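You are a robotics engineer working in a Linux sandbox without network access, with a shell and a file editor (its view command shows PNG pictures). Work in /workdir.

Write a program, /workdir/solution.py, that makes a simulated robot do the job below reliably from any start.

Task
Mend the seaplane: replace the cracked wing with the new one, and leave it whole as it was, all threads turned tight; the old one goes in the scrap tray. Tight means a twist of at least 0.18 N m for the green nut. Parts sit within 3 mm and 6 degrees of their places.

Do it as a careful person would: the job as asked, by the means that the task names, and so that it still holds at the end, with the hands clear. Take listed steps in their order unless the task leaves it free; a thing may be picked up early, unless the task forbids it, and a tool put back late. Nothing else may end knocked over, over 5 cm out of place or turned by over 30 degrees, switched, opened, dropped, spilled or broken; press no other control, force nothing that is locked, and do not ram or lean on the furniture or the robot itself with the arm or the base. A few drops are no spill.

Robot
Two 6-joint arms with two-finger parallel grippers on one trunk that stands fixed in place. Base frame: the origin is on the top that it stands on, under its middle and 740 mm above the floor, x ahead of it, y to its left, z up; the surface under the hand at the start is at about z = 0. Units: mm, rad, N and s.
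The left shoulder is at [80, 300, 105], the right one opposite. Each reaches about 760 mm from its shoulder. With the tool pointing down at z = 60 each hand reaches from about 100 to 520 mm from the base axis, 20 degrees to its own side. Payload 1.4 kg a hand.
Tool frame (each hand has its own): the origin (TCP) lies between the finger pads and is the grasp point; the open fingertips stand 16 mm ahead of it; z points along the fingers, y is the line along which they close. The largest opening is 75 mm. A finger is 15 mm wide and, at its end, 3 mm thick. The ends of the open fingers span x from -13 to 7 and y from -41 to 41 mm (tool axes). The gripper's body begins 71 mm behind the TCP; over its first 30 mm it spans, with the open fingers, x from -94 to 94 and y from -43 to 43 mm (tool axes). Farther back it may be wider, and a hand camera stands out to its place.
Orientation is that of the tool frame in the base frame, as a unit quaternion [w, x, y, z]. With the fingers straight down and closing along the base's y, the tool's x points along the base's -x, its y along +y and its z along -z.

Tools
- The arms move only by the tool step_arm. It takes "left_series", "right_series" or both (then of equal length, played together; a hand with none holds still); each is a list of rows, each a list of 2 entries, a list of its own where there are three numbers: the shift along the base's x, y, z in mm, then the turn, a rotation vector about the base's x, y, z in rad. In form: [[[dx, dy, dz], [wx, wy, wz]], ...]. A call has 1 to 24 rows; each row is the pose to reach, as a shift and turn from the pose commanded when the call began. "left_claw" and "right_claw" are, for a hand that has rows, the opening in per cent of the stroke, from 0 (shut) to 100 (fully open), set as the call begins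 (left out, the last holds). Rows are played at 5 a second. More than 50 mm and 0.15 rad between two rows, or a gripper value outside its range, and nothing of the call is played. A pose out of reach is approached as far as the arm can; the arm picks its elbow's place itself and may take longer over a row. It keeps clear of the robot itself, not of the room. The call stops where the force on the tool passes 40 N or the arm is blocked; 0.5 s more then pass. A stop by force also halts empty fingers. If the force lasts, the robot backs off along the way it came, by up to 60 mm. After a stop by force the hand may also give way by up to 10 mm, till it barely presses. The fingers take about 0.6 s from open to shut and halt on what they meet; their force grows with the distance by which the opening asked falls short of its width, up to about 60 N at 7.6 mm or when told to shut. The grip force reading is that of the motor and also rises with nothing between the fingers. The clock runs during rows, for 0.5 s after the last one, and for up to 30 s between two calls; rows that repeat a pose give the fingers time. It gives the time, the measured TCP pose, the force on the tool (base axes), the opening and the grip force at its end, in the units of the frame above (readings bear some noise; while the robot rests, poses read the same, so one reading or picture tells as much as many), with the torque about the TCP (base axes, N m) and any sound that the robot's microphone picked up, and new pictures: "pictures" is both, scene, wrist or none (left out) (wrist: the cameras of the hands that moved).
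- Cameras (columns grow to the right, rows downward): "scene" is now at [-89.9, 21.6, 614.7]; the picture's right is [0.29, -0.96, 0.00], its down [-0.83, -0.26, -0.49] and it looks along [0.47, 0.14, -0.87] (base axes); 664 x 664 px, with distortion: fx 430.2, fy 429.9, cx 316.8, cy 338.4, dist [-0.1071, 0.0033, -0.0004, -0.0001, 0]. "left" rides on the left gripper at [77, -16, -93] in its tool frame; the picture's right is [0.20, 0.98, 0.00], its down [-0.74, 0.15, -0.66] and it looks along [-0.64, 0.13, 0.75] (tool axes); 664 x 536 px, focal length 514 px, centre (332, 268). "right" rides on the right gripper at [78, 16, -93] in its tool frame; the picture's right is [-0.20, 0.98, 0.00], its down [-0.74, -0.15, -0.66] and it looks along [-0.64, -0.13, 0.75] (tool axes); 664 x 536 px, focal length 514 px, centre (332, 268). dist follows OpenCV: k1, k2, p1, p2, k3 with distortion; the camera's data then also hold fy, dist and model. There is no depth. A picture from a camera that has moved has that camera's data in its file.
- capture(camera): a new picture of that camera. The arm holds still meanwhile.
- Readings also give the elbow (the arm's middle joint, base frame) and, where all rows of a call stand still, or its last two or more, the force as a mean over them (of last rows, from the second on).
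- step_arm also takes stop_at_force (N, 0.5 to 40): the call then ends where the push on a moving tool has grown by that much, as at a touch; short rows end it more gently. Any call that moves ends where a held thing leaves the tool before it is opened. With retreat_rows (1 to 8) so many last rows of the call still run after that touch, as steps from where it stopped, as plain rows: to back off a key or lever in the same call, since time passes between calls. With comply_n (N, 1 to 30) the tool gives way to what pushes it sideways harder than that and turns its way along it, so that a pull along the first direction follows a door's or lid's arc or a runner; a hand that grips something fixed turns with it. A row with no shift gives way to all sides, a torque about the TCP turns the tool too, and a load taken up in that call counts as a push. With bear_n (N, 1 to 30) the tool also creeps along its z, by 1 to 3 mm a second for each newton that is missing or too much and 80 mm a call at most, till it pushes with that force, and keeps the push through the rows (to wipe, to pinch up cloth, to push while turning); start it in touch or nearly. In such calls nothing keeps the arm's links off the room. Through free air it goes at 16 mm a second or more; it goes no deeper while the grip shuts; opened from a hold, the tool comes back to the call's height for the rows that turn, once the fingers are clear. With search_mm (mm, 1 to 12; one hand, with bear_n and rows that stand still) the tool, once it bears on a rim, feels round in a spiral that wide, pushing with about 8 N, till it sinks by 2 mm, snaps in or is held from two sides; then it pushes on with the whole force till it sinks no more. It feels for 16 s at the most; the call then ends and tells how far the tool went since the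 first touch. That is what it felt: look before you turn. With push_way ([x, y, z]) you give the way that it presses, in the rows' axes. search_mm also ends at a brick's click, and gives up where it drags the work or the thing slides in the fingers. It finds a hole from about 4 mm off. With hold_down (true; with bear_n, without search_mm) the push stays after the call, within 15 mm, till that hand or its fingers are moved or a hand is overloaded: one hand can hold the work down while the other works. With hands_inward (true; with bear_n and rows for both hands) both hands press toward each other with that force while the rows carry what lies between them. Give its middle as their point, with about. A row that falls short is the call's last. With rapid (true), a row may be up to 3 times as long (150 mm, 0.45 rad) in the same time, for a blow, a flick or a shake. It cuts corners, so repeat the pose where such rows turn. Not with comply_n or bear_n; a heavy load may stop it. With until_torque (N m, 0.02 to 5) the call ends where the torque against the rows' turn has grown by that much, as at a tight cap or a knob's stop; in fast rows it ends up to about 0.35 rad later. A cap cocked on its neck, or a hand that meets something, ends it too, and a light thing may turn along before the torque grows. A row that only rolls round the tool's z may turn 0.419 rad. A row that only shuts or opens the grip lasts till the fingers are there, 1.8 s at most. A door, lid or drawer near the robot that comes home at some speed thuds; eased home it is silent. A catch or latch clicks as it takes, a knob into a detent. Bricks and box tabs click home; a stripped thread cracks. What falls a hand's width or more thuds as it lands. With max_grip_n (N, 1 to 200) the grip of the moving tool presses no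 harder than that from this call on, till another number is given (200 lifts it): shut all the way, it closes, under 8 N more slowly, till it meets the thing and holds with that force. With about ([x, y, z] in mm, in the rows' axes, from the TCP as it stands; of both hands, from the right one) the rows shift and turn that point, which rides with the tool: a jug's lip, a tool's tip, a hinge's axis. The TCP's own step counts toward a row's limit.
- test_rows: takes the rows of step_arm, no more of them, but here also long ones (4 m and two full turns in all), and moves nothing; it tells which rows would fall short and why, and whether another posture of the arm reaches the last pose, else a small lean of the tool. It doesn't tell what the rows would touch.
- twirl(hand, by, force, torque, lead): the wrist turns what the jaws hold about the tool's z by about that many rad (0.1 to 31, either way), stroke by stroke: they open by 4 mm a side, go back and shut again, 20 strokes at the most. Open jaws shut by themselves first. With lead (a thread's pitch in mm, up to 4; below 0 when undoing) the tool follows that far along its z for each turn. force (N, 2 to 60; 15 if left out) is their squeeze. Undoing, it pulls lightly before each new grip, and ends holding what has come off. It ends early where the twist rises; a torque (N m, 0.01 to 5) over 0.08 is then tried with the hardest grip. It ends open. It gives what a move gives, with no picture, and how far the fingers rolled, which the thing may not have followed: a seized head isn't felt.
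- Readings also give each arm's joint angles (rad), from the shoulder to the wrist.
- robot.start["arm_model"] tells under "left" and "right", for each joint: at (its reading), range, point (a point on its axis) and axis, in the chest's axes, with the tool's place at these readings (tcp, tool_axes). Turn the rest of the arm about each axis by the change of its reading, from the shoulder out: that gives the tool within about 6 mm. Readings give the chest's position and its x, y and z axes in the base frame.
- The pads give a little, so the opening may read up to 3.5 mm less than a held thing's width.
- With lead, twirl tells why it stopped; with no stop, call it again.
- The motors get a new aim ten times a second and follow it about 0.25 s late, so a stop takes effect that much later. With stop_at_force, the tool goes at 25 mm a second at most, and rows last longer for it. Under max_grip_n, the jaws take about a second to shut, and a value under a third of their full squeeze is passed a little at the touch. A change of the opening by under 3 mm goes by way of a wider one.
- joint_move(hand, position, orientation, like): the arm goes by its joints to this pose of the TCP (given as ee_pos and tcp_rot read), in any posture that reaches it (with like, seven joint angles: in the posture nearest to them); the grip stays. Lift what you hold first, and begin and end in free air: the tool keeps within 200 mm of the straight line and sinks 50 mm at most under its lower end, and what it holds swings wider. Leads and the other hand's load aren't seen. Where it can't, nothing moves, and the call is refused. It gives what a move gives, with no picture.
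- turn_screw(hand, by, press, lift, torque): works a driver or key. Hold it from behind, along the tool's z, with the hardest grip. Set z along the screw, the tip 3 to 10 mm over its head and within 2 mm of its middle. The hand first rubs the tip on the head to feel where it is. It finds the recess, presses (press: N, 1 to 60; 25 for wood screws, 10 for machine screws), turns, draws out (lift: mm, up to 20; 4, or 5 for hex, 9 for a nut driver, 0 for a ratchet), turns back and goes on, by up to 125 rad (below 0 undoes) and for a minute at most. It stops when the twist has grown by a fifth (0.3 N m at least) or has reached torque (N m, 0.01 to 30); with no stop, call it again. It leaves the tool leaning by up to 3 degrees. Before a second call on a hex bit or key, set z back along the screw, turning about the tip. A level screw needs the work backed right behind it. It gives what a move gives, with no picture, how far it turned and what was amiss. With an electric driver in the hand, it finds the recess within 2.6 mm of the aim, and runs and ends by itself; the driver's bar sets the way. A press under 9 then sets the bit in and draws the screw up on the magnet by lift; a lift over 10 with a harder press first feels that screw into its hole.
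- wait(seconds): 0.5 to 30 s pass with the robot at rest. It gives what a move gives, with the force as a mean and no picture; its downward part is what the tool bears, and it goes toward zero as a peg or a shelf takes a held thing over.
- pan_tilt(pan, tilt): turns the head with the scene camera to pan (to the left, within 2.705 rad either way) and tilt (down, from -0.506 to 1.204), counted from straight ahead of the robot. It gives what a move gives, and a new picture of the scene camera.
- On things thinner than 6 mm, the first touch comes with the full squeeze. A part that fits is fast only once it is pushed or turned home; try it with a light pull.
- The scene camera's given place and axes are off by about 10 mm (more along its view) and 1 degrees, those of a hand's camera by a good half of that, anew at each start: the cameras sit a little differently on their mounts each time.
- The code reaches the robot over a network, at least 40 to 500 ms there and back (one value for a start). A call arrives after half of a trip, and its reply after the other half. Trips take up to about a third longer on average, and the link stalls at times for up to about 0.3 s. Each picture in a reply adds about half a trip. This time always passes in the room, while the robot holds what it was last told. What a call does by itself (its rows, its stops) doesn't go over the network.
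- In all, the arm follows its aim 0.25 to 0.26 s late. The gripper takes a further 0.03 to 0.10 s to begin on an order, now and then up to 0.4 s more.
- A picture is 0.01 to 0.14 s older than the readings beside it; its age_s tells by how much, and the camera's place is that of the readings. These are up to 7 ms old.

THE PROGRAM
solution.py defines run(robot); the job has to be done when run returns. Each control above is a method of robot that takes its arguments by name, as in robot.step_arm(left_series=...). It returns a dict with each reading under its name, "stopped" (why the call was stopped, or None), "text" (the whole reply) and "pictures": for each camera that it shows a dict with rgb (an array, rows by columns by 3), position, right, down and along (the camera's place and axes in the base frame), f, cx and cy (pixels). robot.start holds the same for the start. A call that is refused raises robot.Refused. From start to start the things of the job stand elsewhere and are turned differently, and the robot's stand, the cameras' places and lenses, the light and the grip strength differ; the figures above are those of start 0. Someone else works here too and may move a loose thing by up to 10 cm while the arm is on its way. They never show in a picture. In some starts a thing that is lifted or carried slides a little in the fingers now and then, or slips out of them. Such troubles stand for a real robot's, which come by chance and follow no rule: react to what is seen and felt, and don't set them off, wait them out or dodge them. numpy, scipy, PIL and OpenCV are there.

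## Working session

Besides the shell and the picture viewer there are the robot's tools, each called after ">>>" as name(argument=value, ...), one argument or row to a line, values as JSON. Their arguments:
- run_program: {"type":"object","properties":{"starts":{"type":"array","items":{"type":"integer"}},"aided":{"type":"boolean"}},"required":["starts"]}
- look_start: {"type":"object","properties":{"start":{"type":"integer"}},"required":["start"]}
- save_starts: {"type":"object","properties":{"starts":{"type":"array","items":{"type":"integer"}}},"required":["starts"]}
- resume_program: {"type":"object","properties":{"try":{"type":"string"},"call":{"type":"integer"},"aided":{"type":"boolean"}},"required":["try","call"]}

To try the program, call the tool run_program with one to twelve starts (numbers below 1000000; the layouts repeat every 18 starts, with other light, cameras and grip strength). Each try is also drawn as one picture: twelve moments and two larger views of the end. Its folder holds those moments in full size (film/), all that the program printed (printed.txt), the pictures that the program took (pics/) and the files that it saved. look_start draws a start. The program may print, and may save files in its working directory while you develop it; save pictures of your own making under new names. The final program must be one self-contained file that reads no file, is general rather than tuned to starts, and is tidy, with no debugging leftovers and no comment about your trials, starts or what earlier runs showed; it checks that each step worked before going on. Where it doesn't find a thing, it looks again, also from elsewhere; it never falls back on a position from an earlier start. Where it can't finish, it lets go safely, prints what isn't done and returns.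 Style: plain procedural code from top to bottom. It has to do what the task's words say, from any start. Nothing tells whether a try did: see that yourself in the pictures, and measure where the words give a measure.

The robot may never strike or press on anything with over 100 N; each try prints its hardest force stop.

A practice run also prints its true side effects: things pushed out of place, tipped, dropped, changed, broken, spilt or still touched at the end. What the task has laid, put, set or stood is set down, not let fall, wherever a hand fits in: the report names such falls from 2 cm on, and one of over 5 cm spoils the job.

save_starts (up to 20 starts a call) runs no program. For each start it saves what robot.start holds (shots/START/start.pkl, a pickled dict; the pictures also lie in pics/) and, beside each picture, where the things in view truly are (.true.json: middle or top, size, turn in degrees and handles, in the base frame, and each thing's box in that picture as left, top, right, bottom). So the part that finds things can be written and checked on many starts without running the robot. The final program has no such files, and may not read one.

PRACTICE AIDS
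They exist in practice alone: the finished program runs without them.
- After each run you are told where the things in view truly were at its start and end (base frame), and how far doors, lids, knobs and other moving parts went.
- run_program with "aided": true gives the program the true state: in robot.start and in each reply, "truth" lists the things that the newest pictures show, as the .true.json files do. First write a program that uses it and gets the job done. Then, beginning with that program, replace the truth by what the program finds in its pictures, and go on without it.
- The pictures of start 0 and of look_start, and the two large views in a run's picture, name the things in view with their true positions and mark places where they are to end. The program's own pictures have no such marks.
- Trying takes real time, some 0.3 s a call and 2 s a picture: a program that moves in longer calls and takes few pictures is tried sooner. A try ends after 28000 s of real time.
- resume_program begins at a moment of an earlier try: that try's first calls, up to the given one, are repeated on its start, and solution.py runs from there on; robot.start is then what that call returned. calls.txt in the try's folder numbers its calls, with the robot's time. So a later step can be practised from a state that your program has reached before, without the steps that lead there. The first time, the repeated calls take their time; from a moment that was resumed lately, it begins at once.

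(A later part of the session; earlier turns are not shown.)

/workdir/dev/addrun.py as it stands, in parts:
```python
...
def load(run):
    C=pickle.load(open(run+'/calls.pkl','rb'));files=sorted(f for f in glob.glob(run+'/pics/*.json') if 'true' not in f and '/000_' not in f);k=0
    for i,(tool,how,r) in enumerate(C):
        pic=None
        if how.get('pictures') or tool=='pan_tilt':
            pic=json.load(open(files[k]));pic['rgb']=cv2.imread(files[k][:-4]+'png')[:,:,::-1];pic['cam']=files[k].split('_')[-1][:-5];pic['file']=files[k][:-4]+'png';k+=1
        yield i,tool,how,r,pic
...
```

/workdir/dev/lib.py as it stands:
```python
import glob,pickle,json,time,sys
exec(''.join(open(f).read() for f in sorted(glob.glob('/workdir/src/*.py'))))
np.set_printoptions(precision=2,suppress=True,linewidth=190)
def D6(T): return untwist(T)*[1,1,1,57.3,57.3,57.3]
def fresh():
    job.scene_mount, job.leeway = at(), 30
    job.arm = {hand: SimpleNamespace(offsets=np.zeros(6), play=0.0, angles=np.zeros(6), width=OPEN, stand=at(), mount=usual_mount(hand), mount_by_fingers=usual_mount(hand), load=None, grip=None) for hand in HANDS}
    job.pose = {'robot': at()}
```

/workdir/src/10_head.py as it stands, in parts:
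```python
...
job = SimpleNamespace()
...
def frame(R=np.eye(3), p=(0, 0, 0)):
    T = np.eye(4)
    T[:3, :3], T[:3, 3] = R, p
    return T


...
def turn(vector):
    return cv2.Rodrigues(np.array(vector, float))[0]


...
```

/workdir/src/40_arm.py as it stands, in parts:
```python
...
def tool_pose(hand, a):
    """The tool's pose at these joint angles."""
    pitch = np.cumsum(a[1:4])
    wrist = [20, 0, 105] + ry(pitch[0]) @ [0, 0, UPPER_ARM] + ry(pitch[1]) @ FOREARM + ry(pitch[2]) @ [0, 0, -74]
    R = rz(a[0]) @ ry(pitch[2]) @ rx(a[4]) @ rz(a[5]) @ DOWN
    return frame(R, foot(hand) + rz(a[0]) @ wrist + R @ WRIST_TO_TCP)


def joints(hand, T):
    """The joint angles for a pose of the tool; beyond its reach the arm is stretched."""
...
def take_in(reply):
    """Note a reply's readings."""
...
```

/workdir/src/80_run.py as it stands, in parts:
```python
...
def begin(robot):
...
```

```bash
cd /workdir && cat > dev/t23.py <<'E'
exec(open('/workdir/dev/lib.py').read())
def series(run,hand):
    C=pickle.load(open(f'/workdir/runs/{run}/calls.pkl','rb'));st=pickle.load(open(f"/workdir/shots/{int(run.split('start')[-1])}/start.pkl",'rb'))
    begin(SimpleNamespace(start=st));arm=job.arm[hand];a0=arm.angles.copy();out=[]
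    for tool,how,r in C:
        take_in(r)
        if r['stopped']: break
        if hand+'_series' in how: out.append((np.array(how[hand+'_series']),arm.angles.copy(),arm.width,np.array(r[hand+'_force'])))
    return a0,out
def cmds(hand,a0,out,x):
    T=tool_pose(hand,a0);T=frame(turn(x[3:])@T[:3,:3],T[:3,3]+x[:3]);res=[]
    for rows,a,w,F in out:
        Ts=[frame(turn(r[1])@T[:3,:3],T[:3,3]+r[0]) for r in rows];res.append([joints(hand,X) for X in ([T]+Ts)[-3:]]);T=Ts[-1]
    return res
if __name__=='__main__':
  run,hand=sys.argv[1:3];a0,out=series(run,hand);print(tool_pose(hand,a0)[:3,3])
  res=cmds(hand,a0,out,np.zeros(6));prev=a0
  for c,(rows,a,w,F) in list(zip(res,out))[:int(sys.argv[3])]:
    print(len(rows),'w',round(w),'dcmd',np.degrees(c[-1]-c[-2]).round(1),'e',np.degrees(c[-1]-a).round(2),'dmeas',np.degrees(a-prev).round(1));prev=a
E
python3 dev/t23.py 017_start1 left 75 | sed 's/  */ /g'
```

```text
[398.5 296.3 115. ]
6 w 75 dcmd [-0.1 -5. 2.3 -2.5 0.2 0. ] e [-0.07 -0.26 0.17 -0.05 0. -0.02] dmeas [ -0.3 -32.9 18.7 -16.8 0.8 0.1]
17 w 75 dcmd [ 4.5 -1.6 0.9 0.1 -0. -0.1] e [ 0.76 -0.38 0.59 0.08 -0.38 -0.32] dmeas [ 75.2 -27.5 15.2 2.1 -0.2 -0.6]
24 w 75 dcmd [-5.2 1.1 -0.8 0.5 -0. -0. ] e [-0.29 0.28 -0.18 0.15 0.17 0.14] dmeas [-126.4 25. -18.5 11.4 -0. 0.7]
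3 w 75 dcmd [-5.2 1.1 -0.8 0.5 -0. -0. ] e [ 0.05 0.36 -0.45 0.42 -0.04 -0.19] dmeas [-15.7 3.4 -2.9 1.6 0. -0.4]
1 w 75 dcmd [0. 0. 0. 0. 0. 0.] e [-0.07 0.44 -0.52 0.48 -0.02 -0.07] dmeas [ 0.1 -0.1 0.1 -0.1 -0. -0.1]
24 w 75 dcmd [-0.2 -0.8 5.2 -1. 0.2 0.1] e [ 0.01 0.31 0.24 -0.42 0.1 0.2 ] dmeas [-47.1 -27. 20.8 -2.5 39.5 -11.7]
1 w 75 dcmd [0. 0. 0. 0. 0. 0.] e [-0.11 0.33 0.23 -0.41 0.11 0.21] dmeas [ 0.1 -0. 0. -0. -0. -0. ]
18 w 75 dcmd [-0.2 -1.5 5. -2.5 0.1 0.1] e [ 0.1 0.07 -0.13 -0.01 -0.16 0.04] dmeas [ 33.8 2.5 -10.5 2.3 -33.3 -81.2]
1 w 75 dcmd [0. 0. 0. 0. 0. 0.] e [ 0.2 0.06 -0.13 -0. -0.33 -0.02] dmeas [-0.1 0. 0. -0. 0.2 0.1]
24 w 75 dcmd [-0.1 1.5 3. -0.7 0. 0. ] e [ 0.08 -0.25 1.15 -0.81 0.05 0.02] dmeas [ 20.9 36.6 -18.3 1.3 -22.9 60.3]
1 w 75 dcmd [-0. 1.5 3.9 -1.4 0.2 -0.2] e [-0.08 -0.07 0.69 -0.29 0.19 0.04] dmeas [ 0.1 1.3 4.4 -1.9 0. -0.2]
1 w 75 dcmd [0. 0. 0. 0. 0. 0.] e [-0.01 -0.24 0.87 -0.48 0.15 0.04] dmeas [-0.1 0.2 -0.2 0.2 0. -0. ]
24 w 75 dcmd [-0.2 -0.5 4.1 -1.5 0.1 0.1] e [ 0.01 0.06 0.14 -0.54 -0.01 -0.01] dmeas [-44.6 -38.8 12.8 5.5 51.5 107.7]
1 w 75 dcmd [-0.1 0. 3.4 -1.8 0.2 -0.1] e [-0.12 -0.01 0.22 -0.2 -0.03 0.21] dmeas [-0. 0.1 3.4 -2.2 0.3 -0.3]
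1 w 75 dcmd [0. 0. 0. 0. 0. 0.] e [-0.08 0.04 0.09 -0.02 -0.04 0.16] dmeas [-0. -0. 0.1 -0.2 0. 0. ]
12 w 75 dcmd [-0.2 -1.7 5. -2.3 0.1 0.1] e [-0.48 -0.21 0.66 -0.67 0.17 0.77] dmeas [ 54.2 -4.3 -0.3 -1.2 -46.5 6.7]
1 w 75 dcmd [0. 0. 0. 0. 0. 0.] e [-0.51 -0.23 0.53 -0.58 0.16 0.7 ] dmeas [ 0. 0. 0.1 -0.1 0. 0.1]
24 w 75 dcmd [-0.1 1. 3.8 -0.3 0. 0. ] e [-0.21 0. 0.31 -0.05 0.04 -0.02] dmeas [ 0.7 38. -13.4 -0.1 -8.2 -34.3]
1 w 75 dcmd [0. 0. 0. 0. 0. 0.] e [-0.04 0.05 0.24 -0.05 -0.01 -0.04] dmeas [-0.2 -0. 0.1 -0. 0. 0. ]
24 w 75 dcmd [ 4.5 -1.3 0.8 -0.5 0.7 -1.7] e [ 0.16 -0.24 0.31 -0.26 0.3 -0.33] dmeas [106.8 -31.4 19.4 -11.8 16.2 -40.4]
4 w 75 dcmd [ 4.5 -1.3 0.8 -0.5 0.7 -1.7] e [ 0.3 -0.58 0.52 -0.3 0.09 -0.37] dmeas [17.8 -5.2 3.2 -2.3 3.1 -7.1]
24 w 44 dcmd [-3.2 0.8 -0.5 0.4 -0.1 -2.4] e [-0.22 0.05 -0.25 0.27 -0.02 -0.09] dmeas [-76.9 17.8 -9.7 9.6 -1.9 -57.4]
22 w 44 dcmd [-3.2 0.8 -0.5 0.4 -0.1 -2.4] e [ 0.03 0.18 -0.43 0.42 -0.23 -0.11] dmeas [-71.1 17.8 -10.6 9.8 -1.1 -52.5]
1 w 44 dcmd [0. 0. 0. 0. 0. 0.] e [-0.04 0.15 -0.34 0.46 -0.1 -0.04] dmeas [ 0.1 0. -0.1 -0. -0.1 -0.1]
6 w 44 dcmd [-0. 0.5 0.8 -0.6 -0. 0. ] e [ 0.05 0.07 0.06 0.14 -0.13 0.04] dmeas [-0.4 2.4 4.7 -3. -0. 0.2]
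1 w 44 dcmd [0. 0. 0. 0. 0. 0.] e [-0.01 0.1 0.04 0.16 -0.03 0.03] dmeas [ 0.1 -0. 0. -0. -0.1 0. ]
1 w 44 dcmd [ 0. -0. 0.3 -0.3 0.1 0.5] e [ 0.02 -0.14 0.2 -0.06 -0.05 0.13] dmeas [-0. 0.2 0.2 -0.1 0.1 0.4]
3 w 27 dcmd [0. 0. 0. 0. 0. 0.] e [ 0.01 -0.17 0.14 -0.03 -0.05 0.13] dmeas [ 0. 0. 0.1 -0. -0. -0. ]
23 w 26 dcmd [ 0.5 -0.5 0.6 0.3 0.4 6.7] e [ 0.17 -0.15 0.03 -0.12 0.62 0.42] dmeas [ 9.9 5.7 -6.4 -3.2 6.3 155.4]
2 w 26 dcmd [ 0.4 -0.5 0.6 0.4 0.3 6.8] e [ 0.25 -0.13 -0.08 -0.24 1.05 0.63] dmeas [ 0.9 -1. 1.2 0.8 0.7 13.7]
1 w 26 dcmd [ 0.3 -0.1 0.1 -0.3 0.4 0.2] e [ 0.16 -0.37 0.15 -0.65 1.45 0.66] dmeas [ 0.4 0.1 -0.1 0.1 -0. 0.1]
3 w 44 dcmd [0. 0. 0. 0. 0. 0.] e [ 0.11 -0.32 0.15 -0.71 0.99 0.48] dmeas [ 0. -0.1 -0. 0.1 0.5 0.2]
1 w 44 dcmd [0. 0. 0. 0. 0. 0.] e [ 0.11 -0.32 0.15 -0.71 0.99 0.48] dmeas [0. 0. 0. 0. 0. 0.]
23 w 44 dcmd [-0. -0.6 0.6 0.6 0. -7.2] e [-0.14 -0.14 0.02 0.3 0.02 -0.18] dmeas [ -9.7 -2.7 2.6 1.8 -9.1 -155.1]
2 w 44 dcmd [ 0.2 -0.7 0.7 0.5 0.1 -7.4] e [ 0.11 -0.17 -0.06 0.25 0.14 -0.23] dmeas [ -1.6 -2.4 2.9 0.4 1.4 -14.1]
1 w 44 dcmd [ 0.1 -0. -0.1 -0. 0.1 -0.1] e [-0.05 -0.21 -0.19 0.3 0.21 -0.11] dmeas [ 0.2 0. 0.1 -0.1 -0. -0.2]
1 w 44 dcmd [ 0.1 -0. -0.1 0. 0.1 0.1] e [-0.03 -0.22 -0.36 0.32 0.23 0.08] dmeas [ 0. -0. 0. 0. 0.1 -0.1]
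1 w 44 dcmd [ 0. -0. -0.2 0. 0. 0.2] e [-0.12 0.02 -0.45 0.36 0.24 0.22] dmeas [ 0.1 -0.2 -0.1 -0. 0. 0.1]
3 w 27 dcmd [0. 0. 0. 0. 0. 0.] e [-0.06 -0.01 -0.2 0.17 0.04 0.22] dmeas [-0.1 0. -0.2 0.2 0.2 0. ]
23 w 26 dcmd [ 0.5 -0.5 0.6 0.2 0.3 6.7] e [ 0.14 -0.23 0.31 -0.78 1.29 0.54] dmeas [ 9.9 6.5 -7.1 -2.1 5.4 155.3]
2 w 26 dcmd [ 0.3 -0.5 0.5 0.5 0.3 6.9] e [ 0.3 0.32 0.02 -0.9 2.22 0.63] dmeas [ 0.7 -1.7 1.9 -0. 1.1 14. ]
1 w 26 dcmd [ 0.3 0.3 -0.4 -0.1 0.8 -0. ] e [ 0.54 0.51 -0.36 -1.1 2.88 0.34] dmeas [ 0.1 0.1 -0. 0.1 0.1 0.3]
3 w 44 dcmd [0. 0. 0. 0. 0. 0.] e [ 0.14 0.32 -0.39 -0.67 0.94 0.35] dmeas [ 0.4 0.2 0. -0.4 1.9 -0. ]
1 w 44 dcmd [0. 0. 0. 0. 0. 0.] e [ 0.15 0.3 -0.36 -0.68 0.94 0.34] dmeas [-0. 0. -0. 0. 0. 0.]
23 w 45 dcmd [-0.1 -0.5 0.6 0.6 0.1 -7.2] e [-0.16 -0.32 0.86 1.15 0.22 -1.57] dmeas [ -9.7 -1.9 1.2 1. -10.5 -154.5]
```

```bash
cd /workdir && cat > dev/t24.py <<'E'
exec(open('/workdir/dev/t23.py').read().split("if __name__")[0])
D=[]
for run,hand in [('017_start0','left'),('017_start1','left'),('017_start7','left'),('017_start7','right'),('017_start15','right'),('017_start16','left'),('016_start15','right'),('016_start0','left')]:
    a0,out=series(run,hand);T=tool_pose(hand,a0);seq=[]
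    for rows,a,w,F in out:
        Ts=[frame(turn(r[1])@T[:3,:3],T[:3,3]+r[0]) for r in rows];seq.append((np.array([joints(hand,X) for X in [T]+Ts]),a,w));T=Ts[-1]
    D.append((run,hand,seq))
def ev(delta,gain,show=False):
    tot=[]
    for run,hand,seq in D:
        b=np.zeros(6);e=np.zeros(6);E=[];E0=[];pw=75;S=[]
        for c,a,w in seq:
            s=np.clip(e-b,-delta,delta)
            for d in np.diff(c,axis=0): s=np.clip(s+d,-delta,delta)
            en=c[-1]-a
            if w>40 and pw>40 and np.abs(c[-1]-c[0]).max()>1e-4:
                f=lambda p:np.linalg.norm(tool_pose(hand,c[-1]-p)[:3,3]-tool_pose(hand,a)[:3,3])
                E.append(f(b+s));E0.append(f(e));S.append(np.r_[s/delta,en,len(c)]);b=b+gain*(en-b-s)
            e=en;pw=w
        tot.append(np.mean(E))
        if show:
            S=np.array(S);m=S[:,12]>3
            print(run,hand,len(E),'new',np.percentile(E,[50,90]),'old',np.percentile(E0,[50,90]),'delta',np.degrees([np.polyfit(S[m,j],S[m,6+j],1)[0] for j in range(6)]),'sd',np.degrees([np.std(S[m,6+j]-np.polyval(np.polyfit(S[m,j],S[m,6+j],1),S[m,j])) for j in range(6)]))
    return np.mean(tot)
d=np.radians([.15,.2,.3,.35,.25,.25]);ev(d,.3,True)
for k in (.5,.75,1,1.3): print(k,[round(ev(d*k,g),2) for g in (.15,.3,.5,.8)])
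E
python3 dev/t24.py
```

```text
017_start0 left 143 new [1.18 2.2 ] old [1.48 4.62] delta [0.14 0.27 0.23 0.29 0.15 0.14] sd [0.18 0.18 0.21 0.2  0.19 0.2 ]
017_start1 left 24 new [1.67 2.19] old [1.7  4.58] delta [0.25 0.13 0.35 0.35 0.11 0.29] sd [0.18 0.22 0.31 0.31 0.14 0.36]
017_start7 left 152 new [1.03 1.96] old [1.66 4.58] delta [0.13 0.25 0.22 0.25 0.26 0.13] sd [0.17 0.16 0.24 0.19 0.2  0.17]
017_start7 right 12 new [1.83 2.66] old [2.03 3.62] delta [0.28 0.29 0.39 0.36 0.26 0.26] sd [0.22 0.29 0.27 0.18 0.17 0.21]
017_start15 right 124 new [ 1.41 58.5 ] old [ 2.1  20.77] delta [ 0.26  4.03  2.57 -1.39 -0.92 -1.97] sd [ 4.74 10.15 17.21 40.03 13.08 34.09]
017_start16 left 73 new [1.12 2.01] old [1.46 5.67] delta [0.08 0.3  0.31 0.15 0.19 0.19] sd [0.14 0.18 0.27 0.19 0.17 0.15]
016_start15 right 116 new [1.38 2.57] old [1.59 3.33] delta [0.19 0.12 0.42 0.47 0.04 0.23] sd [0.3  0.91 0.8  0.4  2.23 0.48]
016_start0 left 63 new [1.08 1.75] old [1.3  5.28] delta [0.2  0.25 0.24 0.32 0.12 0.12] sd [0.17 0.14 0.17 0.17 0.19 0.19]
0.5 [np.float64(5.27), np.float64(4.39), np.float64(3.86), np.float64(3.55)]
0.75 [np.float64(5.24), np.float64(4.38), np.float64(3.85), np.float64(3.54)]
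1 [np.float64(5.29), np.float64(4.43), np.float64(3.9), np.float64(3.6)]
1.3 [np.float64(5.43), np.float64(4.56), np.float64(4.03), np.float64(3.73)]
```

```bash
cd /workdir/runs; for s in 15 7; do echo start $s; grep -e 'sight_on_studs' -e ===== -e RAISED -e 'choose_turner' -e 'close_on = F' -e '!!' -e plane_stands 017_start$s/log.txt | sed 's/sight_on_studs = //; s/  */ /g' | cut -c1-200 | tail -n +16 | head -32; done; grep -v fit 017_start3/log.txt | tail -22 | head -8 | cut -c1-200
```

```text
start 15
[149] True AT [-33. 0. 145. 178.5 0. ] z 144.97 drift [ 4. 4.4 0. 12.3 0. ]
[158] True AT [-33. 0. 145.6 -61.6 0. ] z 145.64 drift [ 4.3 3.7 0. 12.7 0. ]
[167] True AT [-33. 0. 146.4 58.4 0. ] z 146.39 drift [ 4.6 3.3 0. 12.9 0. ]
[176] True AT [-33. 0. 147.1 178.7 0. ] z 147.09 drift [ 4.8 3.2 0. 12.7 0. ]
[185] True AT [-33. 0. 147.5 -65.8 0. ] z 147.50 drift [ 5.6 3.2 0. 13.3 0. ]
[194] True AT [-33. 0. 147.6 53.7 0. ] z 147.63 drift [ 6.6 2.8 0. 13.8 0. ]
[203] True AT [-33. 0. 147.5 178. 0. ] z 147.51 drift [ 7.2 2.7 0. 13.8 0. ]
[210] True AT [-33. 0. 147.7 -62.8 0. ] z 147.67 drift [ 7.2 2. 0. 14. 0. ]
[219] True AT [-33. 0. 136. -0.1 0. ] z 136.01 drift [ 7.2 2. 0. 14. 0. ]
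[221] !! step_arm None | right hand out of reach, approached as far as the arm can: row 1 (row 1: joint 4 at its end (1 is at the shoulder); short by 5.0 mm and 0.157 rad)
[222] !! step_arm None | right hand out of reach, approached as far as the arm can: row 2 (row 2: joint 4 at its end (1 is at the shoulder); short by 4.0 mm and 0.122 rad)
[223] !! step_arm None | right hand out of reach, approached as far as the arm can: row 2 (row 2: joint 4 at its end (1 is at the shoulder); short by 4.0 mm and 0.087 rad)
[224] !! step_arm None | right hand out of reach, approached as far as the arm can: row 1 (row 1: joint 4 at its end (1 is at the shoulder); short by 3.0 mm and 0.035 rad)
[226] !! step_arm None | right hand out of reach, approached as far as the arm can: row 2 (row 2: joint 4 at its end (1 is at the shoulder); short by 4.0 mm and 0.122 rad)
[227] !! step_arm None | right hand out of reach, approached as far as the arm can: row 2 (row 2: joint 4 at its end (1 is at the shoulder); short by 3.0 mm and 0.105 rad)
[228] !! step_arm None | right hand out of reach, approached as far as the arm can: row 1 (row 1: joint 4 at its end (1 is at the shoulder); short by 0.0 mm and 0.07 rad)
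[229] True AT [-33. 0. 136. -66.9 0. ] z 136.04 drift [ 8.1 4.3 0. 13. 0. ]
[231] !! step_arm None | right hand out of reach, approached as far as the arm can: row 1 (row 1: joint 4 at its end (1 is at the shoulder); short by 4.0 mm and 0.07 rad)
[232] !! step_arm None | right hand out of reach, approached as far as the arm can: row 1 (row 1: joint 4 at its end (1 is at the shoulder); short by 4.0 mm and 0.07 rad)
[233] !! step_arm None | right hand out of reach, approached as far as the arm can: row 1 (row 1: joint 4 at its end (1 is at the shoulder); short by 3.0 mm and 0.07 rad)
[235] !! step_arm None | right hand out of reach, approached as far as the arm can: row 1 (row 1: joint 4 at its end (1 is at the shoulder); short by 2.0 mm and 0.052 rad)
[236] !! step_arm None | right hand out of reach, approached as far as the arm can: row 2 (row 2: joint 4 at its end (1 is at the shoulder); short by 3.0 mm and 0.105 rad)
[238] True AT [-33. 0. 135.9 -72.5 0. ] z 135.94 drift [11.8 5.2 0. 12.9 0. ]
[239] !! step_arm None | right hand out of reach, approached as far as the arm can: row 1 (row 1: joint 4 at its end (1 is at the shoulder); short by 3.0 mm and 0.087 rad)
[240] !! step_arm None | right hand out of reach, approached as far as the arm can: row 1 (row 1: joint 4 at its end (1 is at the shoulder); short by 4.0 mm and 0.087 rad)
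[241] !! step_arm None | right hand out of reach, approached as far as the arm can: row 1 (row 1: joint 4 at its end (1 is at the shoulder); short by 4.0 mm and 0.087 rad)
[242] !! step_arm None | right hand out of reach, approached as far as the arm can: row 1 (row 1: joint 4 at its end (1 is at the shoulder); short by 4.0 mm and 0.087 rad)
[244] !! step_arm None | right hand out of reach, approached as far as the arm can: row 1 (row 1: joint 4 at its end (1 is at the shoulder); short by 2.0 mm and 0.087 rad)
[245] !! step_arm None | right hand out of reach, approached as far as the arm can: row 2 (row 2: joint 4 at its end (1 is at the shoulder); short by 3.0 mm and 0.105 rad)
[247] True AT [-33. 0. 135.9 -76. 0. ] z 135.89 drift [13.2 4.3 0. 13. 0. ]
[248] !! step_arm None | right hand out of reach, approached as far as the arm can: row 1 (row 1: joint 4 at its end (1 is at the shoulder); short by 6.0 mm and 0.105 rad)
[249] !! step_arm None | right hand out of reach, approached as far as the arm can: row 1 (row 1: joint 4 at its end (1 is at the shoulder); short by 3.0 mm and 0.052 rad)
start 7
[129] True AT [ -33. 0. 143.1 -124.1 0. ] z 143.14 drift [-2. -7.4 0. 7.7 0. ]
[136] True AT [-33. 0. 143.8 -5.1 0. ] z 143.80 drift [-2.9 -8.5 0. 8.2 0. ]
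[145] True AT [-33. 0. 144.4 114.1 0. ] z 144.42 drift [-3.2 -9.2 0. 9.1 0. ]
[153] True AT [ -33. 0. 145.1 -130.7 0. ] z 145.11 drift [ -3.2 -10.1 0. 9.8 0. ]
[162] True AT [-33. 0. 145.7 -12. 0. ] z 145.72 drift [ -3.5 -11.7 0. 10.6 0. ]
[171] True AT [-33. 0. 146.4 106.6 0. ] z 146.41 drift [ -3.5 -11.9 0. 12.2 0. ]
[179] True AT [ -33. 0. 147.1 -134.3 0. ] z 147.06 drift [ -3.8 -13. 0. 12.5 0. ]
[187] True AT [-33. 0. 147.8 -16. 0. ] z 147.78 drift [ -4.5 -14.6 0. 13.7 0. ]
[192] close_on = False l [279.4 36.2 158.9 83. 11.7] F[0. 0.6 0.2] Mz 0.02 w29.5
[194] True AT [-33. 0. 147.4 -36.5 0. ] z 147.43 drift [ -4.4 -15.1 0. 13.7 0. ]
[203] True AT [-33. 0. 136. 0. 0.] z 135.96 drift [ -4.4 -15.1 0. 13.7 0. ]
[212] True AT [-33. 0. 137. 172.6 0. ] z 136.98 drift [ -6.8 -16.7 0. 17.6 0. ]
[216] close_on = False l [282.8 101.1 148.3 52.5 12.1] F[-0.6 1.2 -0.2] Mz -0.01 w28.9
[218] True AT [-33. 0. 136.7 159.8 0. ] z 136.67 drift [ -7.6 -16.9 0. 17.5 0. ]
[227] True AT [-33. 0. 137.5 -69.1 0. ] z 137.54 drift [ -8.2 -16.6 0. 18.1 0. ]
[237] True AT [-33. 0. 138.4 109.2 0. ] z 138.45 drift [ -8.1 -18.2 0. 19.9 0. ]
[247] True AT [-33. 0. 139.4 -71.4 0. ] z 139.45 drift [ -8.1 -19.3 0. 20.5 0. ]
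[256] True AT [-33. 0. 140.6 107.5 0. ] z 140.61 drift [ -9.3 -20.7 0. 21.3 0. ]
[266] True AT [-33. 0. 141.7 -74.1 0. ] z 141.69 drift [ -9.9 -22.4 0. 22.5 0. ]
[275] True AT [-33. 0. 142.7 101.8 0. ] z 142.66 drift [-11. -23.2 0. 22.6 0. ]
[284] True AT [ -33. 0. 143.3 -137.3 0. ] z 143.26 drift [-11.6 -24.2 0. 22.8 0. ]
[292] True AT [-33. 0. 144.2 41. 0. ] z 144.18 drift [-11.1 -24.3 0. 23.6 0. ]
[301] True AT [-33. 0. 144.9 160.6 0. ] z 144.91 drift [-11.2 -24.9 0. 24. 0. ]
[310] True AT [-33. 0. 145.7 -79.7 0. ] z 145.66 drift [-11.9 -25.5 0. 24.4 0. ]
[319] True AT [-33. 0. 146.4 37.4 0. ] z 146.43 drift [-12.4 -27.6 0. 25.9 0. ]
[327] True AT [-33. 0. 147.2 153.2 0. ] z 147.18 drift [-13.4 -29.2 0. 26.4 0. ]
[336] True AT [-33. 0. 147.8 -81.2 0. ] z 147.81 drift [-13.8 -29.4 0. 26.5 0. ]
[345] plane_stands = True 
[356] ===== 2 unscrew second nut sim 774.9 real 790
[356] choose_turner = (left,0.14) 
[359] True AT [ 33. -0. 146.9 -8.6 0. ] z 146.86 drift [-13.9 -30. 0. 27. 0. ]
[361] True AT [ 33. -0. 146.7 -9. 0. ] z 146.73 drift [-13.1 -30.4 0. 26.8 0. ]
[11] travel = None l [284.8  50.2 202.8  29.8  12.2] F[ 1.2 -1.6  0.5] Mz 0.03 w74.7 err[ 0.1 -1.4 -0.6  0.7] spare 9
[13] travel = None l [284.7  69.4 177.8 109.2  19.4] F[-1.2 -0.4 -0.1] Mz 0.01 w74.7 err[-0.9  1.8  1.4  0.6] spare 9
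[15] travel = None l [ 142.8  100.3  240.  -170.1   45.5] F[ 0.5 -0.1  0.7] Mz -0.01 w74.7 err[ 0.6  0.8 -1.6  0.6] spare 15
[16] travel RAISED Stuck('the left hand has no free way')
[16] Traceback (most recent call last):
  File "solution.py", line 1717, in run
    step(*what)
    ~~~~^^^^^^^
```

```bash
cd /workdir && ls && wc -l src/* dev/hook.py && cat src/10_head.py src/20_shapes.py
```

```text
__pycache__
build.sh
dev
pics
runs
shots
show_starts.py
solution.py
src
start0
  117 src/10_head.py
  148 src/20_shapes.py
  207 src/30_vision.py
  244 src/40_arm.py
  334 src/50_see.py
  364 src/60_carry.py
  205 src/70_nuts.py
   21 src/80_run.py
   81 dev/hook.py
 1721 total
"""Mend the seaplane: take it apart, swap the cracked wing for the new one, build it up again.

All lengths are in mm. A pose is a 4 x 4 matrix. The plane's frame lies on the table under the
middle of the wings: x along the wings, y toward the tail, z up.
"""
from itertools import product
from types import SimpleNamespace

import cv2
import numpy as np
from scipy.optimize import least_squares
from scipy.spatial import ConvexHull
from scipy.spatial.transform import Rotation

HANDS = ('left', 'right')
SIDE = {'left': 1.0, 'right': -1.0}
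DEG = np.pi / 180

job = SimpleNamespace()


class Stuck(Exception):
    """A step that could not be done."""


class Lost(Exception):
    """A part is not where it was thought to be."""


# ---------------------------------------------------------------- poses

def rx(a):
    return np.array([[1, 0, 0], [0, np.cos(a), -np.sin(a)], [0, np.sin(a), np.cos(a)]])


def ry(a):
    return np.array([[np.cos(a), 0, np.sin(a)], [0, 1, 0], [-np.sin(a), 0, np.cos(a)]])


def rz(a):
    return np.array([[np.cos(a), -np.sin(a), 0], [np.sin(a), np.cos(a), 0], [0, 0, 1]])


def frame(R=np.eye(3), p=(0, 0, 0)):
    T = np.eye(4)
    T[:3, :3], T[:3, 3] = R, p
    return T


def at(x=0.0, y=0.0, z=0.0, yaw=0.0):
    return frame(rz(yaw), (x, y, z))


def up(T, height):
    return at(z=height) @ T


def inv(T):
    return frame(T[:3, :3].T, -T[:3, :3].T @ T[:3, 3])


def apply(T, points):
    return np.asarray(points, float) @ T[:3, :3].T + T[:3, 3]


def turn(vector):
    return cv2.Rodrigues(np.array(vector, float))[0]


def turn_of(R):
    return Rotation.from_matrix(R).as_rotvec()


def twist(v):
    return frame(turn(v[3:]), v[:3])


def untwist(T):
    return np.r_[T[:3, 3], turn_of(T[:3, :3])]


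def blend(A, B, t):
    """The pose at the fraction t of the straight way from A to B."""
    R = turn(t * turn_of(B[:3, :3] @ A[:3, :3].T)) @ A[:3, :3]
    return frame(R, A[:3, 3] + t * (B[:3, 3] - A[:3, 3]))


def gap(A, B):
    """Distance and angle between two poses."""
    v = untwist(inv(A) @ B)
    return np.linalg.norm(v[:3]), np.linalg.norm(v[3:])


def yaw_of(T):
    return np.arctan2(T[1, 0], T[0, 0])


def tilt_of(T):
    return np.arccos(min(1.0, abs(T[2, 2])))


def level(T, z):
    return at(T[0, 3], T[1, 3], z, yaw_of(T))


def wrap(angle, period=2 * np.pi):
    return (angle + period / 2) % period - period / 2


def unit(v):
    return v / np.maximum(np.linalg.norm(v, axis=-1, keepdims=True), 1e-9)


def ramp(x, zero, one):
    return np.clip((x - zero) / (one - zero), 0, 1)


# ---------------------------------------------------------------- shapes of the things

RED, YELLOW, GREEN, BLUE, WOOD, DARK, GREY, FACE, OTHER = range(9)
STUD_X, STUD_TOP = 33.0, 140.0
SEATED, FREE = 136.0, 148.0  # heights of a nut's middle, turned home and at the top of its stud


def ring(radius, corners, x=0.0, y=0.0, start=0.0):
    a = start + np.arange(corners) * 2 * np.pi / corners
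    return np.c_[x + radius * np.cos(a), y + radius * np.sin(a)]


def rounded(length, width, radius, y=0.0):
    return np.array([[sx * (length / 2 - radius) + radius * np.cos(a),
                      y + sy * (width / 2 - radius) + radius * np.sin(a)]
                     for k, (sx, sy) in enumerate([(1, 1), (-1, 1), (-1, -1), (1, -1)])
                     for a in (k + np.linspace(0, 1, 5)) * np.pi / 2])


def rectangle(x0, x1, y0, y1):
    return np.array([[x0, y0], [x1, y0], [x1, y1], [x0, y1]], float)


def prism(outline, z0, z1):
    return [[x, y, z] for z in (z0, z1) for x, y in outline]


def slab(profile, x0, x1):
    return [[x, y, z] for x in (x0, x1) for y, z in profile]


def edge_rows(a, b, step, first, second, outward):
    count = max(1, round(np.linalg.norm(b - a) / step))
    return [np.r_[a + (b - a) * (k + 0.5) / count, unit(b - a), first, second, outward] for k in range(count)]


def solid(corners, paint, bevel=0.0, step=4.0):
    """A convex piece, grown by its bevel, with points along its edges."""
    corners = np.array(corners, float)
    hull = ConvexHull(corners)
    normals, rows = hull.equations[:, :3], []
    for a, (triangle, neighbours) in enumerate(zip(hull.simplices, hull.neighbors)):
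        for k, b in enumerate(neighbours):
            if b > a and normals[a] @ normals[b] < 0.9999:
                rows += edge_rows(*corners[np.delete(triangle, k)], step,
                                  normals[a], normals[b], normals[a] + normals[b])
    rows = np.array(rows)
    if bevel > 1:
        normals = np.vstack([normals, unit(rows[:, 12:15])])
    normals = np.unique(normals.round(4), axis=0)
    planes = np.c_[normals, -(corners @ normals.T).max(0) - bevel]
    return dict(rows=rows, planes=planes, paint=paint, bevel=bevel)


def mark(points, paint, normal, outward=None):
    """A line on a face where its paint ends; without `outward`, a closed loop round a spot."""
    points, normal, rows = np.array(points, float), np.array(normal, float), []
    for k in range(len(points) if outward is None else len(points) - 1):
        a, b = points[k], points[(k + 1) % len(points)]
        rows += edge_rows(a, b, 4.0, normal, -normal,
                          unit(points.mean(0) - (a + b) / 2) if outward is None else outward)
    return dict(rows=np.array(rows), planes=None, paint=paint, bevel=0.0)


def model(pieces, tops=(), boxes=()):
    """Pieces serve the edge fit, tops (paint, height, outline) the search, boxes the planning."""
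    r = np.vstack([np.c_[p['rows'], np.tile([p['paint'], p['bevel'], p['planes'] is None], (len(p['rows']), 1))]
                   for p in pieces])
    return dict(solids=[p for p in pieces if p['planes'] is not None], tops=tops, boxes=np.array(boxes, float),
                points=r[:, 0:3], tangent=r[:, 3:6], first=r[:, 6:9], second=r[:, 9:12], outward=r[:, 12:15],
                paint=r[:, 15].astype(int), bevel=r[:, 16], flat=r[:, 17] > 0)


def hole_marks(z):
    return [mark(prism(ring(5.2, 12, x), z, z)[:12], FACE, (0, 0, 1)) for x in (-STUD_X, STUD_X)]


def wing_model(length, paint):
    pieces = [solid(prism(rounded(length - 1.4, 46.45, 19.2), -4.3, 4.3), paint, 0.7)] + hole_marks(5)
    for side in (-1, 1):
        for x, way in ((length / 2 - 40.5, 1), (length / 2 - 31.4, -1)):
            pieces.append(mark([[side * x, -22, 5], [side * x, 22, 5]], paint, (0, 0, 1), (side * way, 0, 0)))
    return model(pieces, [(paint, 4, rounded(length, 48, 20))], [(-length / 2, length / 2, -24, 24, -5, 5)])


def cabin_model():
    pieces = [solid(prism(rectangle(-45.1, 45.1, -18.85, 18.85), -15.85, 15.85), BLUE, 2.15, 3.0)] + hole_marks(18)
    pieces += [mark([[x, 21.25 * side, z] for x, z in ring(8.5, 12, middle)], BLUE, (0, side, 0))
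               for middle in (-26, 0, 26) for side in (-1, 1)]
    return model(pieces, [(BLUE, 10, rectangle(-47, 47, -21, 21))], [(-47, 47, -21, 21, -18, 18)])


def nut_model():
    pieces = [solid(prism(ring(14.85, 6, start=30 * DEG), -7.45, 7.45), GREEN, 0.4, 2.5)]
    return model(pieces, [(GREEN, 3, ring(15, 12))], [(-14, 14, -14, 14, -8, 8)])


def body_model():
    pieces = [solid(prism(rounded(102, 30.3, 8.3, 134), 73.3, 77.3), RED, 0.7),
              solid(slab([[-61.6, 37], [-61.6, 69], [145, 69], [145, 58.5], [39.5, 37]], -16.65, 16.65), WOOD, 3.2, 6.0),
              solid(slab([[117.2, 79], [134.2, 114], [145, 115.6], [150.4, 111.3], [149, 79]], -1.9, 1.9), YELLOW, 1.0),
              solid([[x, y, z] for y in (-72, -65) for x, z in ring(14.8, 12, 0, 53.2)], RED, 1.0),
              solid(prism(rectangle(-48, 48, -22, 22), 64, 72), WOOD)]
    tops = [(RED, 77, rounded(104, 32, 9, 134)), (WOOD, 70, rectangle(-20, 20, -65, 118))]
    for side in (-1, 1):
        pieces.append(solid(slab([[-67.85, 16.9], [94.25, 16.9], [73.9, 1.9], [-49.8, 1.9], [-67.85, 16.2]],
                                 side * 45.15, side * 67.05), BLUE, 1.9, 5.0))
        tops.append((BLUE, 17, rectangle(side * 43, side * 69, -70, 96)))
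    boxes = [(-69, 69, -70, 96, 0, 19), (-50, 50, -34, 70, 0, 50), (-20, 20, -65, 150, 30, 72),
             (-50, 50, -24, 24, 60, 72), (-52, 52, 118, 150, 70, 78), (-3, 3, 116, 152, 78, 118),
             (-40, 40, -86, -65, 30, 76), (-37, -29, -4, 4, 72, STUD_TOP), (29, 37, -4, 4, 72, STUD_TOP)]
    return model(pieces, tops, boxes)


def finger_model(side):
    """One finger in the tool frame, its pad at y = 0."""
    cuts = [[[5.9, 0, 16], [5.89, 2.76, 16], [-4.76, 0, 15.9], [-3.76, 1.5, 15.9]],
            [[5.9, 0, -11], [5.89, 7.57, -11], [-14.9, 0, 5.54], [-13.9, 1.5, 5.54]],
            [[5.9, 2.35, -50], [5.89, 23.85, -50], [-65.5, 3.27, -50], [-64.5, 4.77, -50]]]
    cuts = np.array(cuts) * [1, side, 1]
    finger = model([solid(np.vstack(cuts[k:k + 2]), DARK, step=2.0) for k in (0, 1)])
    finger['first'][finger['points'][:, 2] < -44] = 0
    return finger


BODY, CABIN, NUT = body_model(), cabin_model(), nut_model()
RED_WING, YELLOW_WING = wing_model(270, RED), wing_model(240, YELLOW)
FINGERS = {side: finger_model(side) for side in (-1, 1)}
TRAY = dict(tops=[(GREY, 19, rounded(320, 110, 10))],
            boxes=np.array([(-160, 160, -55, -52, 0, 28), (-160, 160, 52, 55, 0, 28), (-160, 160, -55, 55, 0, 4),
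                            (-160, -157, -55, 55, 0, 28), (157, 160, -55, 55, 0, 28)], float))
LEAFLET = dict(tops=[(OTHER, 0, rectangle(0, 30, -210, 210))],
               boxes=np.array([(0.25 * z, 200, -210, 210, z, z + 30) for z in range(0, 265, 30)], float))
REST = dict(boxes=np.array([(-91, 91, -32, 32, 0, 14)], float))
POLE = dict(boxes=np.array([(-55, 55, -55, 55, 0, 40), (-35, 35, -35, 35, 0, 700),
                            (20, 100, 200, 400, 0, 10), (20, 100, -400, -200, 0, 10),
                            (15, 110, 255, 345, 0, 150), (15, 110, -345, -255, 0, 150)], float))
SHAPES = {'body': BODY, 'cracked wing': RED_WING, 'new wing': RED_WING, 'cabin': CABIN, 'yellow wing': YELLOW_WING,
          'first nut': NUT, 'second nut': NUT, 'tray': TRAY, 'leaflet': LEAFLET, 'rest': REST, 'robot': POLE}

NUTS = ('first nut', 'second nut')
THICKNESS = {'cracked wing': 48, 'new wing': 48, 'yellow wing': 48, 'cabin': 42, 'first nut': 27, 'second nut': 27}

# Each part's place in the plane's frame.
PLACES = {'body': at(), 'cracked wing': at(z=77), 'new wing': at(z=77), 'cabin': at(z=100), 'yellow wing': at(z=123),
          'first nut': at(-STUD_X, 0, 136), 'second nut': at(STUD_X, 0, 136)}
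```

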